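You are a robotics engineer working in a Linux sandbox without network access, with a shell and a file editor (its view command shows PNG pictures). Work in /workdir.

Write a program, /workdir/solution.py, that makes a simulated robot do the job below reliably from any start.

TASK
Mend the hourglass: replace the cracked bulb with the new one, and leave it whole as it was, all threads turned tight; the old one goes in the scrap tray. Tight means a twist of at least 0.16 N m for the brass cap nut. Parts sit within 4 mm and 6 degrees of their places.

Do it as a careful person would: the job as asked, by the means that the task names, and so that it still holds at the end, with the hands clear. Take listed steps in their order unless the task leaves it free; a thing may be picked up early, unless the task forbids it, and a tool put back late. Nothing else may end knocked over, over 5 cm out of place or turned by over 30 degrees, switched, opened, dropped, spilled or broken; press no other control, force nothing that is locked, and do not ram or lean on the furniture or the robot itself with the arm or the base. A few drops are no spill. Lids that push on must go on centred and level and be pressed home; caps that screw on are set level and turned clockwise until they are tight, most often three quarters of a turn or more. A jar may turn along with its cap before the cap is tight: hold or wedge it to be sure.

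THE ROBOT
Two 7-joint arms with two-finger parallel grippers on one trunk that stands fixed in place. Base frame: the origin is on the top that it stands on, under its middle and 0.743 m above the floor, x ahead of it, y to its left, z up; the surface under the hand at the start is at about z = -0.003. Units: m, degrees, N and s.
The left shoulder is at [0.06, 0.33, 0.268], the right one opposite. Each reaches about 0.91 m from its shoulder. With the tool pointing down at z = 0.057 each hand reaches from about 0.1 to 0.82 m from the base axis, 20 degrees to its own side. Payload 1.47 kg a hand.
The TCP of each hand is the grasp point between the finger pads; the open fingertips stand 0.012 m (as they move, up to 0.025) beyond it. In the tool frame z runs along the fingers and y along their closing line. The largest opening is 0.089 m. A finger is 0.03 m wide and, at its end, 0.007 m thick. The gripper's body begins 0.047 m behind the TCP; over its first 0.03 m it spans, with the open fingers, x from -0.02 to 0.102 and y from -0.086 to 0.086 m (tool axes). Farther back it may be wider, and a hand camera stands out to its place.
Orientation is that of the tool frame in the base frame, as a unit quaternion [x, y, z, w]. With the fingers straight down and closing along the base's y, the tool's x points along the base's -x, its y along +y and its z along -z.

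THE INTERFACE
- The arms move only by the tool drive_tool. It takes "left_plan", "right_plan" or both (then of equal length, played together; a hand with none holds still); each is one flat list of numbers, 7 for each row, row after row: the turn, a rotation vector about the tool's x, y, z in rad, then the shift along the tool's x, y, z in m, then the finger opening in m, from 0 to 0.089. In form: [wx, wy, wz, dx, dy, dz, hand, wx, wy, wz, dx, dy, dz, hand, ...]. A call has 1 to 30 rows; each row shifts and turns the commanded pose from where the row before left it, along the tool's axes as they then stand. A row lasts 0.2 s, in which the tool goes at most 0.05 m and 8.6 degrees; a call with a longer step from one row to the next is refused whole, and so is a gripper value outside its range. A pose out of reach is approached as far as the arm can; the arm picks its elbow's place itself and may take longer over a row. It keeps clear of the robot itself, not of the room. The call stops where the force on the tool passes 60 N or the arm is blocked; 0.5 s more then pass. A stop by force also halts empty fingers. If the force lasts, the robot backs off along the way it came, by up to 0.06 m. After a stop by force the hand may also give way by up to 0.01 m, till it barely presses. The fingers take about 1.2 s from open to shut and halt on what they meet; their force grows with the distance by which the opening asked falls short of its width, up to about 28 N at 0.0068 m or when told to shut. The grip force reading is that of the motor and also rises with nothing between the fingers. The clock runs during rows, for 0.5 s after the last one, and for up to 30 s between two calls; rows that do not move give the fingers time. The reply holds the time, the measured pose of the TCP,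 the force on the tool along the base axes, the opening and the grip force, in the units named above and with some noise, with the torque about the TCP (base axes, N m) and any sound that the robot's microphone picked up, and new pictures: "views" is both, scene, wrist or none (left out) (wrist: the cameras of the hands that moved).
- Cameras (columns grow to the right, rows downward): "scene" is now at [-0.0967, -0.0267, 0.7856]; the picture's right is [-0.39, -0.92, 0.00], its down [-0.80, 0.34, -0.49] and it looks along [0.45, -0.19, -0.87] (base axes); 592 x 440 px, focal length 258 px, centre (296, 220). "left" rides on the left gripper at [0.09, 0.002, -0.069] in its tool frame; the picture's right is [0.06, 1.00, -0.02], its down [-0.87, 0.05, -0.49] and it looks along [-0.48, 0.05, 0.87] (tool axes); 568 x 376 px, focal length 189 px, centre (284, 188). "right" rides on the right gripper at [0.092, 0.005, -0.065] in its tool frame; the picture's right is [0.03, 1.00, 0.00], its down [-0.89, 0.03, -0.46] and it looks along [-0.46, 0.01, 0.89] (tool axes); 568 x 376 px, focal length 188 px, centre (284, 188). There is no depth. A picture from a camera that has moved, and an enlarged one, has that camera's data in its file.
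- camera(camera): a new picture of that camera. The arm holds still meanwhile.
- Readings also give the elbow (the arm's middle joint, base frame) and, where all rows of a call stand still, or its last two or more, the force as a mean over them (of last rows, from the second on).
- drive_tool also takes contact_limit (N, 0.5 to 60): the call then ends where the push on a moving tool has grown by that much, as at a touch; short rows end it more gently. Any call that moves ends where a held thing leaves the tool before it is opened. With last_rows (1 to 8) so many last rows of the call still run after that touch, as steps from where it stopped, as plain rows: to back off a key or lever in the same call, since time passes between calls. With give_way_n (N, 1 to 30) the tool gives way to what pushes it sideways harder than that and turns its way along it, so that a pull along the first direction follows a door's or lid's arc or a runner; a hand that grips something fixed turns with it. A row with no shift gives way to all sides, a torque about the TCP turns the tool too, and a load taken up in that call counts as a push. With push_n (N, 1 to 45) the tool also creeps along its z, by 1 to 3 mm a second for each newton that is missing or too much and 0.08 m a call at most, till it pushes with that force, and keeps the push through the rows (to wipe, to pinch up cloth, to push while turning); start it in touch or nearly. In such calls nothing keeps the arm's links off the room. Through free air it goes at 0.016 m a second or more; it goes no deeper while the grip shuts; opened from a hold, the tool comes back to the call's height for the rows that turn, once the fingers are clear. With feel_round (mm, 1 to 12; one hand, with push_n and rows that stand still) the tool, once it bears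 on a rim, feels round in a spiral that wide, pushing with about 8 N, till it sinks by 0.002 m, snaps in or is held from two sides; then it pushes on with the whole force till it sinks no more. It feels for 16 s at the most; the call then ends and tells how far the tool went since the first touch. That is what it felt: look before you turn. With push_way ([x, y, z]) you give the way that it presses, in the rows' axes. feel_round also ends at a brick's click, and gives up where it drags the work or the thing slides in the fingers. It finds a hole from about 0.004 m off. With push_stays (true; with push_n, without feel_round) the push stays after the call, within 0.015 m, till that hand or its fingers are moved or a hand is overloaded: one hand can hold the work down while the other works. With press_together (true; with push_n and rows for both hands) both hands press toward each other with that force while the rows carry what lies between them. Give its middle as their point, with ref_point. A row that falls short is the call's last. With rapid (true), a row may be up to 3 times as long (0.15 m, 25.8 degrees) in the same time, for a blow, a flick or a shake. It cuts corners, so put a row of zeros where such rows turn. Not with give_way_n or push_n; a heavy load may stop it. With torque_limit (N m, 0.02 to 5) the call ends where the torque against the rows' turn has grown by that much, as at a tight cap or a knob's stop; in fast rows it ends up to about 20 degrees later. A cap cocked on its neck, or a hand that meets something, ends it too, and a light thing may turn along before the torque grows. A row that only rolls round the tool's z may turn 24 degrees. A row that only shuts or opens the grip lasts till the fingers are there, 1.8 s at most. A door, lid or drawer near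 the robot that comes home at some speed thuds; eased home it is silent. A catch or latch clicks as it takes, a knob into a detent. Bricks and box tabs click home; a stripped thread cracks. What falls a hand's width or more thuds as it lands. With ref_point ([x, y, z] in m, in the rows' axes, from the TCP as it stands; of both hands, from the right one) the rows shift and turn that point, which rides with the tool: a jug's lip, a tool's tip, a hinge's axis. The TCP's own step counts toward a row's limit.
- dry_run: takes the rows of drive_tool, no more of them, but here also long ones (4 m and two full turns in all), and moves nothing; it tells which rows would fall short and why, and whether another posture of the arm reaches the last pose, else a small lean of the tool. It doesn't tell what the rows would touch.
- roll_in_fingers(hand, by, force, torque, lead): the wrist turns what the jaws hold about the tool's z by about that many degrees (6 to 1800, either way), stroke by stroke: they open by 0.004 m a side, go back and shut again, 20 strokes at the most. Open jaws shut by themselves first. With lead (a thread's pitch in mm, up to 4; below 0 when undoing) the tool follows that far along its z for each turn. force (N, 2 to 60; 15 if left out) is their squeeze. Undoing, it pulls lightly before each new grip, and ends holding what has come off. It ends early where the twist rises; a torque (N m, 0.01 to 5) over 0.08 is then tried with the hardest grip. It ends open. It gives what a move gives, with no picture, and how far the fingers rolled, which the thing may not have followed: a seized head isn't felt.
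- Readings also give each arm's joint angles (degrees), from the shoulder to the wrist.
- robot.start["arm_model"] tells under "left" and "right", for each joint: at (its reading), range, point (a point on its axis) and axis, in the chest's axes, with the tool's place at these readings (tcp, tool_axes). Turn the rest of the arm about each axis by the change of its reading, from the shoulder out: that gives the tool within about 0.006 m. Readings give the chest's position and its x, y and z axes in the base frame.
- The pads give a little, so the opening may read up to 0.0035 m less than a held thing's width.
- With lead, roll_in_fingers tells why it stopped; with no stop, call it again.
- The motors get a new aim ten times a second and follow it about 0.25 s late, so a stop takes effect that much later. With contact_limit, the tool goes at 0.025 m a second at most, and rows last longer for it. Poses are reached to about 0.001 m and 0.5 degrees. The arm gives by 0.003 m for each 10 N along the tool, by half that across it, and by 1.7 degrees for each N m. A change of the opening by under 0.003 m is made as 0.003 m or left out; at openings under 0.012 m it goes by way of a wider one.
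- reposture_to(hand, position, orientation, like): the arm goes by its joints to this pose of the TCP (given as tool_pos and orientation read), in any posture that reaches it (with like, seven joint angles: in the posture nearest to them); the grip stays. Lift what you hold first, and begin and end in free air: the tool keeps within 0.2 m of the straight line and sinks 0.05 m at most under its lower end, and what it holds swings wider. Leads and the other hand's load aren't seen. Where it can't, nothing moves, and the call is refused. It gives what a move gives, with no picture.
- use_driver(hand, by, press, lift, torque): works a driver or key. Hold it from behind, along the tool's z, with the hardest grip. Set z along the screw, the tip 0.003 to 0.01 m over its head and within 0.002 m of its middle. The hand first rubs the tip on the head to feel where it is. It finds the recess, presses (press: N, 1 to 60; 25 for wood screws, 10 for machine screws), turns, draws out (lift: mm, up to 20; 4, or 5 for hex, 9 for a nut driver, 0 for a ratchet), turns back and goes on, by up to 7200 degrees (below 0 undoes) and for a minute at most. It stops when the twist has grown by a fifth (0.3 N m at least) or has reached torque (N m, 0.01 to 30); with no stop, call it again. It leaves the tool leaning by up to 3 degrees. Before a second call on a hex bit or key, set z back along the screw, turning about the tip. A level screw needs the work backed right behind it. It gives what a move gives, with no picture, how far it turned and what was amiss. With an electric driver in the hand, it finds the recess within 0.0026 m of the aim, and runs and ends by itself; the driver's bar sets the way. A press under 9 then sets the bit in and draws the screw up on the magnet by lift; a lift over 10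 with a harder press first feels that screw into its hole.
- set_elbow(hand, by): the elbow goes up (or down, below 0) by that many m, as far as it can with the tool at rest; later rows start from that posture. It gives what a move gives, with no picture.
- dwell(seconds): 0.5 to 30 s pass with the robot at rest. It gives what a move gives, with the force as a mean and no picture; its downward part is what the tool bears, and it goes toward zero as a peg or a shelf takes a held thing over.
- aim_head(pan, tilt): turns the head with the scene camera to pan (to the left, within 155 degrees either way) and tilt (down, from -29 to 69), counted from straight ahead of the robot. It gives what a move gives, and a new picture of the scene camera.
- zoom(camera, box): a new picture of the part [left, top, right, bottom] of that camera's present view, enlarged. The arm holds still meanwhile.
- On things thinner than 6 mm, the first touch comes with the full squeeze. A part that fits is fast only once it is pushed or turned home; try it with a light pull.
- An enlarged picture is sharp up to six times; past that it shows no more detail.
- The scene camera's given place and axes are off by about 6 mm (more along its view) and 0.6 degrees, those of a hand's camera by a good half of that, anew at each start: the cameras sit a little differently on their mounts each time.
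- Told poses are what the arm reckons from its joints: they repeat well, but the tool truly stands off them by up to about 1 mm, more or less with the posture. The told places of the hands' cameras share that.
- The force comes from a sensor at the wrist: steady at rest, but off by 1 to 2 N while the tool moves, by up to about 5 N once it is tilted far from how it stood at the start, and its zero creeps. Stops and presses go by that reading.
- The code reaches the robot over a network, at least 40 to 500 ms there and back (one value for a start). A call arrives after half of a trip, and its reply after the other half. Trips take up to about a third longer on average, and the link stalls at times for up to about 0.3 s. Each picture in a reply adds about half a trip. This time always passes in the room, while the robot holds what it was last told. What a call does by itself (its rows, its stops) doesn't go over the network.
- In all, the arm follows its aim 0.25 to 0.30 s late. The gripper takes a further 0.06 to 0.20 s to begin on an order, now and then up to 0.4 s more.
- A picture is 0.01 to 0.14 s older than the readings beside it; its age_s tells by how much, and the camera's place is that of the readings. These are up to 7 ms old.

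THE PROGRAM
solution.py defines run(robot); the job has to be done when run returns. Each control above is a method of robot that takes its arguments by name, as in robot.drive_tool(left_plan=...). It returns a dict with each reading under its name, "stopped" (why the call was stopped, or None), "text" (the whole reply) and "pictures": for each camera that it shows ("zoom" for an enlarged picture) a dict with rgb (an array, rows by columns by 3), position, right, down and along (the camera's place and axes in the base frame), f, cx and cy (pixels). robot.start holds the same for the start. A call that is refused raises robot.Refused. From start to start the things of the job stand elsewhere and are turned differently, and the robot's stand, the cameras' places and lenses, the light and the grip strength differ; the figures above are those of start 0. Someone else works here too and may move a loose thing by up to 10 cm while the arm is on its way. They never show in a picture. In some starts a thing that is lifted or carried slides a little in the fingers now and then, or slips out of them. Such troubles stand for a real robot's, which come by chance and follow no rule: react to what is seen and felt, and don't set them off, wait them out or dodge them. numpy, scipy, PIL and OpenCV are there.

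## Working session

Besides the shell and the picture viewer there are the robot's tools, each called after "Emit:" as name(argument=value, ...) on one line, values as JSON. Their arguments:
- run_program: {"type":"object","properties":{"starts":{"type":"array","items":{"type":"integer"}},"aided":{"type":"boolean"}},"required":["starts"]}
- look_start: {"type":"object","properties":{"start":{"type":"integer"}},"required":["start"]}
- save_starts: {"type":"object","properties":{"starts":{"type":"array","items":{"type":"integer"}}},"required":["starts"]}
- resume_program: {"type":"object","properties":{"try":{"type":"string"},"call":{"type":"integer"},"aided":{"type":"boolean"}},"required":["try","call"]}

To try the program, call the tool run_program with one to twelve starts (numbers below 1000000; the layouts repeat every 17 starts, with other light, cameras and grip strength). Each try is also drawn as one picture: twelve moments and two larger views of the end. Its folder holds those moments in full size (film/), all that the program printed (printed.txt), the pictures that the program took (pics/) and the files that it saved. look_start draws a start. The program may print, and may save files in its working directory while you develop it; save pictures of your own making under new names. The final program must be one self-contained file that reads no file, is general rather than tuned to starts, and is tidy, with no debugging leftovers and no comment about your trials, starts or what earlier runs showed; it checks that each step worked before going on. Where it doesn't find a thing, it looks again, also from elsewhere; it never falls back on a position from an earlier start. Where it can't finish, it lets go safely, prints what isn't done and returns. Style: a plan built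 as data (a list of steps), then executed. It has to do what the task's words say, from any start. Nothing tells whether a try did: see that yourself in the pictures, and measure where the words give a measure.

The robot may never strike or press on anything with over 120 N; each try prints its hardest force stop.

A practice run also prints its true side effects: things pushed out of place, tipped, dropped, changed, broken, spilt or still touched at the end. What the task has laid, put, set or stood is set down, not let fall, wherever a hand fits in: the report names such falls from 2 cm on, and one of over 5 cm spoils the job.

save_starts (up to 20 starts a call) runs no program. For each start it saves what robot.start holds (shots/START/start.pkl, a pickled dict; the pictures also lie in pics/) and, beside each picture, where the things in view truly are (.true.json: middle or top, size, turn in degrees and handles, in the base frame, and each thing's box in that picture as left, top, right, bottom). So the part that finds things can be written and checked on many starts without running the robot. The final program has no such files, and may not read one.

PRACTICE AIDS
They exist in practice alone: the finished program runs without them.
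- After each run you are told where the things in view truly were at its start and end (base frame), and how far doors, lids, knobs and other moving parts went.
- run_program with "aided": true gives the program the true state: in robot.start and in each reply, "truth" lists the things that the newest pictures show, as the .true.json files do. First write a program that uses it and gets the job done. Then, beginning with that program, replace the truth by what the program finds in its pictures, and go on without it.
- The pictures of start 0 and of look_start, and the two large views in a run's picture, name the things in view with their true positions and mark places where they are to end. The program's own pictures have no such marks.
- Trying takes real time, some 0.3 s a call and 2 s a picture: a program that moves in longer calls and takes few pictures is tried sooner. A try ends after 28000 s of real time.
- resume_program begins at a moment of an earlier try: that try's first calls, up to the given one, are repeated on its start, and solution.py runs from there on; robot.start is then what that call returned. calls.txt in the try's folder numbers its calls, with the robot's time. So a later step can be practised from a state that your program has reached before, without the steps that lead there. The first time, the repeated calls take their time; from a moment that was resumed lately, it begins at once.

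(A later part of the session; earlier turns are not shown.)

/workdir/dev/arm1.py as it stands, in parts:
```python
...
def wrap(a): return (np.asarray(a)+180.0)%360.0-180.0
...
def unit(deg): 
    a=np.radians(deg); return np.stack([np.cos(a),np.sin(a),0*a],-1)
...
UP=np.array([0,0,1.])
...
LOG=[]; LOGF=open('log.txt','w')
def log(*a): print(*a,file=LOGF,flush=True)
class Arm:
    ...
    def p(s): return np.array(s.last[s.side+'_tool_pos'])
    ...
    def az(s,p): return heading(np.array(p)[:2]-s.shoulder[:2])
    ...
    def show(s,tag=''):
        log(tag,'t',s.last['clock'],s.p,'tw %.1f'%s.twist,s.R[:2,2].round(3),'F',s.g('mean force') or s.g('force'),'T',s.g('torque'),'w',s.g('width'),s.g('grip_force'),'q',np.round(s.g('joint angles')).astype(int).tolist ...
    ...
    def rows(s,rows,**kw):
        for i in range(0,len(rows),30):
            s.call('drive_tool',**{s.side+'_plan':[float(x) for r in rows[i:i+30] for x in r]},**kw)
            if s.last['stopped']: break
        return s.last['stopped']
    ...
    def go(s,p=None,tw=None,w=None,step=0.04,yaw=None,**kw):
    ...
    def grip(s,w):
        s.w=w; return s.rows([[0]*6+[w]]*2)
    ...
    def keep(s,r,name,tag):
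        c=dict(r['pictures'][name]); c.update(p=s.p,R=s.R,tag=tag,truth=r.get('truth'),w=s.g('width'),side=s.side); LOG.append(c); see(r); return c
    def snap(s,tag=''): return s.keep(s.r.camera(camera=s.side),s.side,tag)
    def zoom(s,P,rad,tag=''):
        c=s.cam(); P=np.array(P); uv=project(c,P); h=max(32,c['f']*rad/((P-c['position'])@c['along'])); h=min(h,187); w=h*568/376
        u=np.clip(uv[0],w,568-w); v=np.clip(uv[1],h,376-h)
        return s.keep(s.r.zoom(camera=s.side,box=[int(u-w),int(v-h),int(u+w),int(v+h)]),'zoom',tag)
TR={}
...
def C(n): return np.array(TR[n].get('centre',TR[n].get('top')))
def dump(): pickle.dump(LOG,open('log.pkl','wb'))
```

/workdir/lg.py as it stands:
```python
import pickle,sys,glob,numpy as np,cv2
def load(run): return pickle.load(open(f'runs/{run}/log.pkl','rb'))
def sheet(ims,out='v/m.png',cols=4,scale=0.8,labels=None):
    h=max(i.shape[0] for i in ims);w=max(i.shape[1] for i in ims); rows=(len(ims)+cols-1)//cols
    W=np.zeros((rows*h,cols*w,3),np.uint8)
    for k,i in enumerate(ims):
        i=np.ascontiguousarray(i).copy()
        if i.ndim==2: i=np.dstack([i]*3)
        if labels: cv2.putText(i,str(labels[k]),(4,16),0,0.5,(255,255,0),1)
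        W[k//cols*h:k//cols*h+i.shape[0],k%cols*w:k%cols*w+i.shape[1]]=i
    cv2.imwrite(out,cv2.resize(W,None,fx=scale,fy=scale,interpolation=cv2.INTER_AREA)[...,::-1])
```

View /workdir/v/m.png

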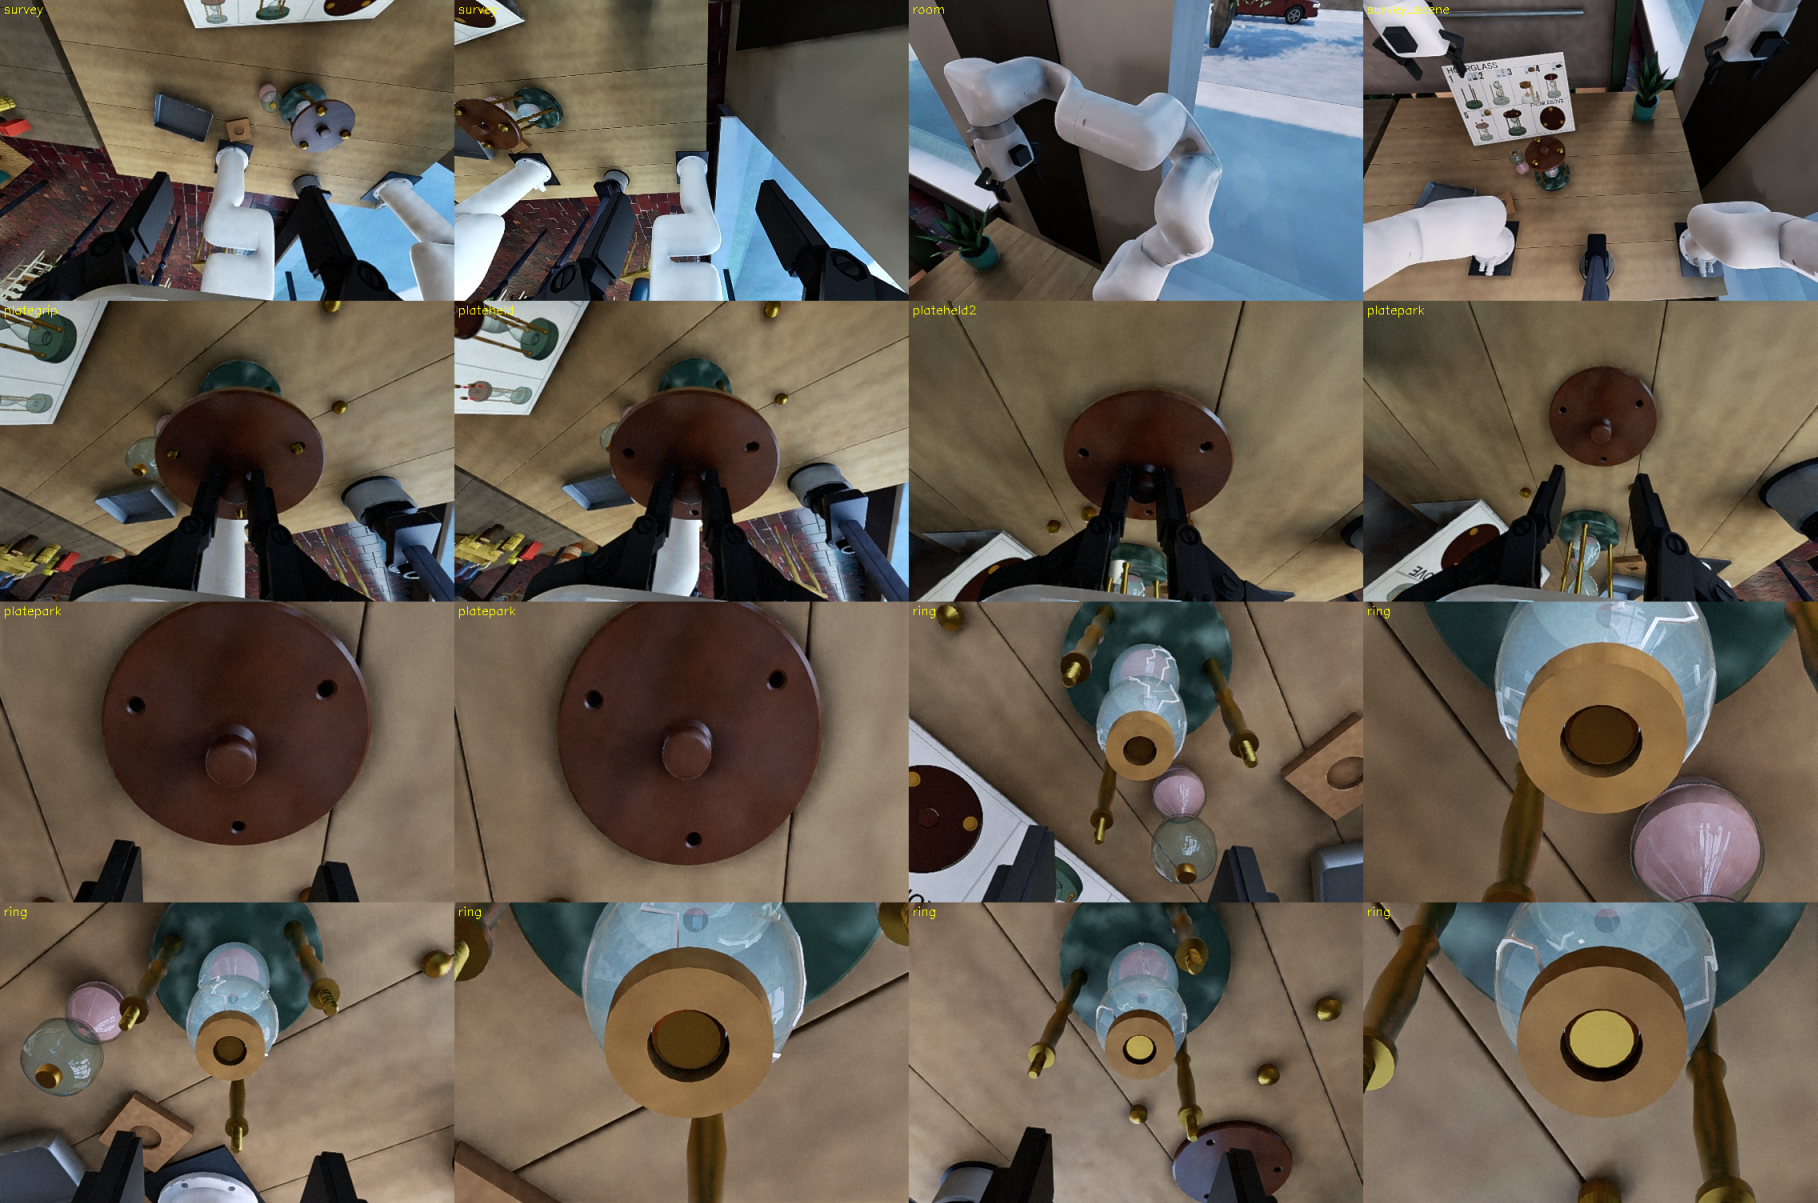

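```bash
cd /workdir
cat dev/arm1.py - > solution.py <<'E'
def run(robot):
    try: main(robot)
    finally: dump()
def main(robot):
    robot.start.update(robot.dwell(seconds=0.5)); a=Arm(robot,'left'); a.snap('x'); a.keep(robot.camera(camera='scene'),'scene','x')
    s=0.129/0.136; z0=-0.005; H=C('hourglass stand')
    def at(P,h): return np.array([P[0],P[1],z0+h*s])
    def views(P,h,rads,tag,tws=(-90,0,90)):
        for tw in tws:
            a.go(P+UP*h,tw)
            for r in rads: a.zoom(P,r,tag) if r else a.snap(tag)
    def tr(*ns):
        a.snap('x'); log('   ',[(n,TR[n]['centre'],TR[n]['yaw'],TR[n]['tilt']) for n in ns])
    ys=[TR['hourglass stand']['yaw']+90+180+120*k for k in range(3)]; y=min(ys,key=lambda y:abs(wrap(y-a.az(H)))); tw=float(wrap(y-a.az(H)))
    a.go(at(H,0.22),tw,w=0.05); a.go(at(H,0.148)+UP*0.026,tw,contact_limit=3); a.go(at(H,0.148)+UP*0.026,tw);a.grip(0); a.show('ringgrip'); a.zoom(a.p-UP*0.02,0.03,'ringgrip')
    a.z(a.p[2]+0.015,contact_limit=5,step=0.003,still=2); a.show('ringlift'); a.z(0.23); a.zoom(a.p-UP*0.02,0.03,'ringheld'); tr('cork collar','cracked bulb')
    Q=np.array([0.16,0.09,z0]); a.go([*Q[:2],0.23],-60); a.z(z0+0.036); a.zoom(a.p-UP*0.02,0.03,'ringheld2');a.z(z0+0.015,contact_limit=2,step=0.002); a.grip(0.05); a.z(z0+0.08); a.zoom(Q+UP*0.01,0.03,'ringpark'); a.snap('ringpark'); a.z(0.25); tr('cork collar')
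    a.w=0.066; views(at(H,0.156),0.08,[0.075,0.02],'oldbulb',(tw+90,tw))
    a.go(at(H,0.128),tw,contact_limit=4); a.go(at(H,0.128),tw); a.show('around'); a.snap('around'); a.grip(0); a.show('bulbgrip'); a.snap('bulbgrip'); tr('cracked bulb')
    a.z(a.p[2]+0.015,contact_limit=8,step=0.003,still=2); a.show('bulblift'); a.z(at(H,0.128)[2]+0.175,still=3); a.show('up'); a.zoom(a.p-UP*0.03,0.05,'bulbheld'); tr('cracked bulb')
    T=np.array([0.204,0.521,0]); a.go([*T[:2],a.p[2]],0); a.z(0.12); a.zoom(a.p-UP*0.03,0.05,'bulbheld2'); tr('cracked bulb'); a.z(0.08,contact_limit=2,step=0.002); a.grip(0.07); a.z(0.24); a.snap('intray'); tr('cracked bulb')
    views(at(H,0.025),0.2,[0.075,0.025],'socket',(tw+120,tw))
    B=C('new bulb'); views(at(B,0.136),0.1,[0.075,0.02],'newbulb',(-90,0,90))
    a.go(at(B,0.108),90,contact_limit=4); a.go(at(B,0.108),90); a.grip(0); a.show('newgrip'); a.zoom(a.p-UP*0.03,0.05,'newgrip'); tr('new bulb')
    a.z(at(H,0.128)[2]+0.175,still=3); a.show('up'); a.zoom(a.p-UP*0.03,0.05,'newheld'); tr('new bulb')
    a.go([*H[:2],a.p[2]],tw); a.go(at(H,0.128)+UP*0.015,tw); a.go(at(H,0.128)+UP*0.012,tw); a.zoom(a.p-UP*0.03,0.05,'newover'); a.zoom(at(H,0.04),0.03,'newover'); tr('new bulb')
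    a.z(a.p[2]-0.02,contact_limit=4,step=0.002); a.grip(0.066); tr('new bulb','hourglass stand'); a.z(0.24); a.zoom(at(H,0.156),0.075,'newin'); a.zoom(at(H,0.156),0.02,'newin')
    a.go([*Q[:2],0.23],-60,w=0.05); a.z(z0+0.035); a.go(Q+UP*0.026,-60); a.grip(0); a.z(0.23); B=C('new bulb'); a.go([*B[:2],0.23],tw); a.go(at(B,0.16)+UP*0.026,tw); a.z(a.p[2]-0.02,contact_limit=4,step=0.002); a.grip(0.05); a.z(0.25); a.zoom(at(H,0.156),0.03,'ringon'); tr('new bulb','cork collar')
    P=np.array([0.299,-0.082,z0]); ys=[-113+270+120*k for k in range(3)]; yp=min(ys,key=lambda y:abs(wrap(y-a.az(P))))
    a.go([*P[:2],0.25],yaw=yp); a.z(0.06); a.go(at(P,0.012)+UP*0.028,yaw=yp); a.grip(0); a.z(0.25); a.go([*H[:2],0.25],tw); a.go(at(H,0.195)+UP*0.028,tw); a.snap('plateover'); tr('walnut top plate','hourglass stand')
    for k in range(3): a.zoom(at(H,0.19)+0.052*s*unit(TR['hourglass stand']['yaw']+90+120*k),0.01,'hole')
    a.z(a.p[2]-0.03,contact_limit=5,step=0.002); a.grip(0.045); a.z(0.25); a.zoom(at(H,0.17),0.075,'plateon'); tr('walnut top plate','hourglass stand')
    N=np.array([0.37,0.019,z0]); a.go([*N[:2],0.25],0,w=0.035); a.z(0.04); a.go(N+UP*0.0265); a.grip(0); a.z(0.24)
    n=C('hourglass stand')+0.052*s*unit(TR['hourglass stand']['yaw']+90); a.go([*n[:2],0.24],156); a.go(at(n,0.182)+UP*0.0265,156); a.z(a.p[2]-0.01,contact_limit=3,step=0.001); a.zoom(a.p-UP*0.02,0.02,'nuton')
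    def nut(): a.snap('x'); log([(t['centre'],t['yaw'],t['tilt']) for t in LOG[-1]['truth'] if t['name']=='brass cap nut' and t['centre'][2]>0.1])
    nut(); d=np.radians(23.9)
    a.rows([[0,0,0,0,0,0.001,0],[0]*7,[0]*7]); a.show('press')
    for j in range(4):
        a.rows([[0,0,d,0,0,0.001*d/6.28,0]]*3+[[0]*7]*2); a.show('turn'); nut()
    z=a.p[2]; a.z(z+0.005,contact_limit=4,step=0.001); a.show('pull'); nut(); a.z(z)
E
```

```text
(no output)
```

Emit:
resume_program(try="008_start14", call=153, aided=true)

```text
start 14: the program ran to its end; ended at 458 s after 134 calls; force stops 0; side effects: hg nut0 is still touched; picture: runs/009_start14/film.png
truly, at the start (base frame, m): hourglass stand middle [0.316, 0.166, 0.079], turned -58.0 degrees; new bulb middle [0.336, 0.278, 0.059], turned -79.0 degrees; walnut top plate middle [0.316, 0.166, 0.161], turned -58.0 degrees; brass cap nut middle [0.358, 0.192, 0.165], turned -58.0 degrees; brass cap nut middle [0.273, 0.189, 0.165], turned -58.0 degrees; brass cap nut middle [0.318, 0.117, 0.165], turned -58.0 degrees; cracked bulb middle [0.316, 0.166, 0.078], turned -58.0 degrees; leaflet middle [0.581, 0.314, 0.123], turned -78.0 degrees; scrap tray middle [0.204, 0.521, 0.011], turned -100.0 degrees
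truly, at the end (base frame, m): hourglass stand middle [0.313, 0.164, 0.079], turned -53.0 degrees; new bulb middle [0.313, 0.163, 0.078], turned 179.0 degrees; walnut top plate middle [0.313, 0.163, 0.161], turned -53.0 degrees; brass cap nut middle [0.352, 0.193, 0.169], turned 61.0 degrees; brass cap nut middle [0.43, 0.06, 0.003], turned -153.0 degrees; brass cap nut middle [0.24, 0.03, 0.003], turned 137.0 degrees; cracked bulb middle [0.205, 0.522, 0.063], turned 23.0 degrees; scrap top [0.204, 0.521, -0.001], turned -100.0 degrees; leaflet middle [0.581, 0.314, 0.123], turned -78.0 degrees; cork rest middle [0.197, 0.331, 0.003], turned -67.0 degrees; scrap tray middle [0.204, 0.521, 0.011], turned -100.0 degrees
```

```bash
cd /workdir; cat > sh.sh <<'E'
sed 's/stopped in row/ROW/; s/the force on the tool changed by as much as was asked.*/CONTACT/; s/None {}//; s/  */ /g; s/ q \[[^]]*\]//; s/(left hand)//'
E
R=$(ls -d runs/* | tail -1); echo $R; bash sh.sh < $R/log.txt | cut -c1-200; python3 - <<E
from lg import *
L=load('$R'[5:]); P=[c for c in L if c['tag']!='x']
sheet([c['rgb'][:376,:568] for c in P[:20]],labels=[c['tag'] for c in P])
sheet([c['rgb'][:376,:568] for c in P[20:]],'v/m2.png',labels=[c['tag'] for c in P[20:]])
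E
```

```text
runs/009_start14
ringgrip t 309.6 [0.3141 0.1636 0.1612] tw 10.3 [0.001 0.006] F [-0.23, -0.24, 0.84] T [0.03, -0.03, -0.01] w 0.034 27.3 
ringlift t 312.1 [0.3139 0.1639 0.1763] tw 10.2 [-0.001 -0.004] F [-0.01, -0.03, 0.16] T [0.02, 0.0, 0.01] w 0.034 27.2 
 [('cork collar', [0.312, 0.164, 0.209], -53.0, 0), ('cracked bulb', [0.313, 0.164, 0.078], -53.0, 0)]
 ! t 319.8 [0.1609 0.0894 0.0211] tw -60.0 [ 0.004 -0.003] F [0.2, -0.2, 0.6] T [0.01, 0.02, 0.0] w 0.034 27.3 ROW 7 : CONTACT
 [('cork collar', [0.161, 0.09, 0.0], -157.0, 0)]
around t 335.9 [0.313 0.1642 0.1166] tw 10.5 [0.002 0.002] F [0.1, 0.1, 0.7] T [-0.02, 0.02, 0.0] w 0.0659 0.0 
bulbgrip t 338.3 [0.3128 0.1637 0.1166] tw 10.6 [-0.004 0.001] F [-0.14, -0.08, 0.37] T [-0.01, -0.02, 0.0] w 0.0477 27.8 
 [('cracked bulb', [0.313, 0.163, 0.078], -53.0, 0)]
bulblift t 340.8 [0.3126 0.164 0.1314] tw 10.6 [ 0.004 -0.001] F [0.14, -0.15, 0.02] T [0.02, 0.05, -0.01] w 0.0477 27.2 
up t 343.0 [0.3135 0.1642 0.2911] tw 10.5 [-0.002 -0.002] F [-0.26, 0.02, 0.46] T [0.01, 0.01, 0.0] w 0.0477 27.6 
 [('cracked bulb', [0.314, 0.164, 0.252], -53.0, 0)]
 [('cracked bulb', [0.206, 0.521, 0.082], 22.0, 1)]
 ! t 352.4 [0.2061 0.5213 0.1017] tw 0.2 [-0.005 0.002] F [0.1, -0.3, 0.6] T [0.03, 0.01, 0.0] w 0.0477 27.6 ROW 12 : CONTACT
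 [('cracked bulb', [0.205, 0.522, 0.063], 23.0, 0)]
newgrip t 376.8 [0.3363 0.2782 0.0979] tw 89.7 [-0.003 0. ] F [-0.13, -0.06, 0.67] T [0.01, -0.01, 0.01] w 0.0488 27.2 
 [('new bulb', [0.336, 0.278, 0.059], -79.0, 0)]
up t 379.5 [0.3359 0.2792 0.2911] tw 89.6 [-0.003 0. ] F [-0.44, 0.22, 0.01] T [-0.04, -0.02, 0.0] w 0.0488 27.4 
 [('new bulb', [0.336, 0.279, 0.252], -79.0, 0)]
 [('new bulb', [0.314, 0.164, 0.089], 179.0, 0)]
 ! t 387.4 [0.3134 0.1639 0.117 ] tw 10.4 [-0.001 -0.006] F [-0.4, 0.1, 0.9] T [0.04, -0.02, 0.01] w 0.0488 27.6 ROW 9 : CONTACT
 [('new bulb', [0.313, 0.163, 0.078], 179.0, 0), ('hourglass stand', [0.313, 0.164, 0.079], -53.0, 0)]
 ! t 405.1 [0.3136 0.1624 0.161 ] tw 10.0 [-0. -0.002] F [0.1, 0.0, 0.7] T [0.04, 0.02, -0.01] w 0.034 27.7 ROW 8 : CONTACT
 [('new bulb', [0.313, 0.163, 0.078], 179.0, 0), ('cork collar', [0.313, 0.162, 0.14], -54.0, 0)]
 [('walnut top plate', [0.312, 0.163, 0.184], -53.0, 0), ('hourglass stand', [0.313, 0.164, 0.079], -53.0, 0)]
 ! t 425.6 [0.3134 0.1635 0.1847] tw 10.5 [ 0.005 -0.003] F [-0.5, -0.1, 1.2] T [0.09, -0.03, 0.02] w 0.0224 28.0 ROW 15 : CONTACT
 [('walnut top plate', [0.313, 0.163, 0.161], -53.0, 0), ('hourglass stand', [0.313, 0.164, 0.079], -53.0, 0)]
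 ! t 445.3 [0.3531 0.1936 0.1875] tw 155.7 [0. 0.] F [0.2, 0.2, 0.8] T [-0.01, 0.02, 0.01] w 0.0188 28.0 ROW 9 : CONTACT
[([0.352, 0.194, 0.169], -12.0, 0)]
press t 447.0 [0.3531 0.1936 0.1875] tw 155.7 [0. 0.] F [-1.1, 0.55, 3.25] T [-0.02, 0.01, 0.01] w 0.0188 28.5 
turn t 448.6 [0.3528 0.1935 0.1872] tw 83.8 [-0.001 0.002] F [-1.33, 0.42, 3.83] T [0.03, 0.06, 0.02] w 0.0188 28.0 
[([0.352, 0.194, 0.169], -83.0, 0)]
turn t 450.5 [0.3527 0.1938 0.187 ] tw 12.3 [0.002 0.002] F [-1.0, 2.44, 3.99] T [0.01, 0.07, 0.02] w 0.0188 27.9 
[([0.353, 0.193, 0.169], -155.0, 0)]
turn t 452.3 [0.3533 0.1938 0.187 ] tw -59.6 [ 0.001 -0.001] F [1.28, 0.64, 3.21] T [0.02, 0.05, -0.02] w 0.0188 27.3 
[([0.353, 0.193, 0.169], 133.0, 0)]
turn t 454.2 [0.3536 0.1936 0.1868] tw -131.2 [0.002 0. ] F [3.07, 0.49, 3.22] T [0.06, 0.08, 0.02] w 0.0188 27.8 
[([0.353, 0.193, 0.169], 62.0, 0)]
 ! t 456.4 [0.3529 0.1939 0.1868] tw -131.2 [0.001 0.004] F [1.0, 0.0, 0.3] T [0.02, -0.01, -0.03] w 0.0188 27.7 ROW 6 : CONTACT
pull t 456.4 [0.3529 0.1939 0.1868] tw -131.2 [0.001 0.004] F [1.0, 0.0, 0.3] T [0.02, -0.01, -0.03] w 0.0188 27.7 ROW 6 : CONTACT
[([0.352, 0.193, 0.169], 61.0, 0)]
```

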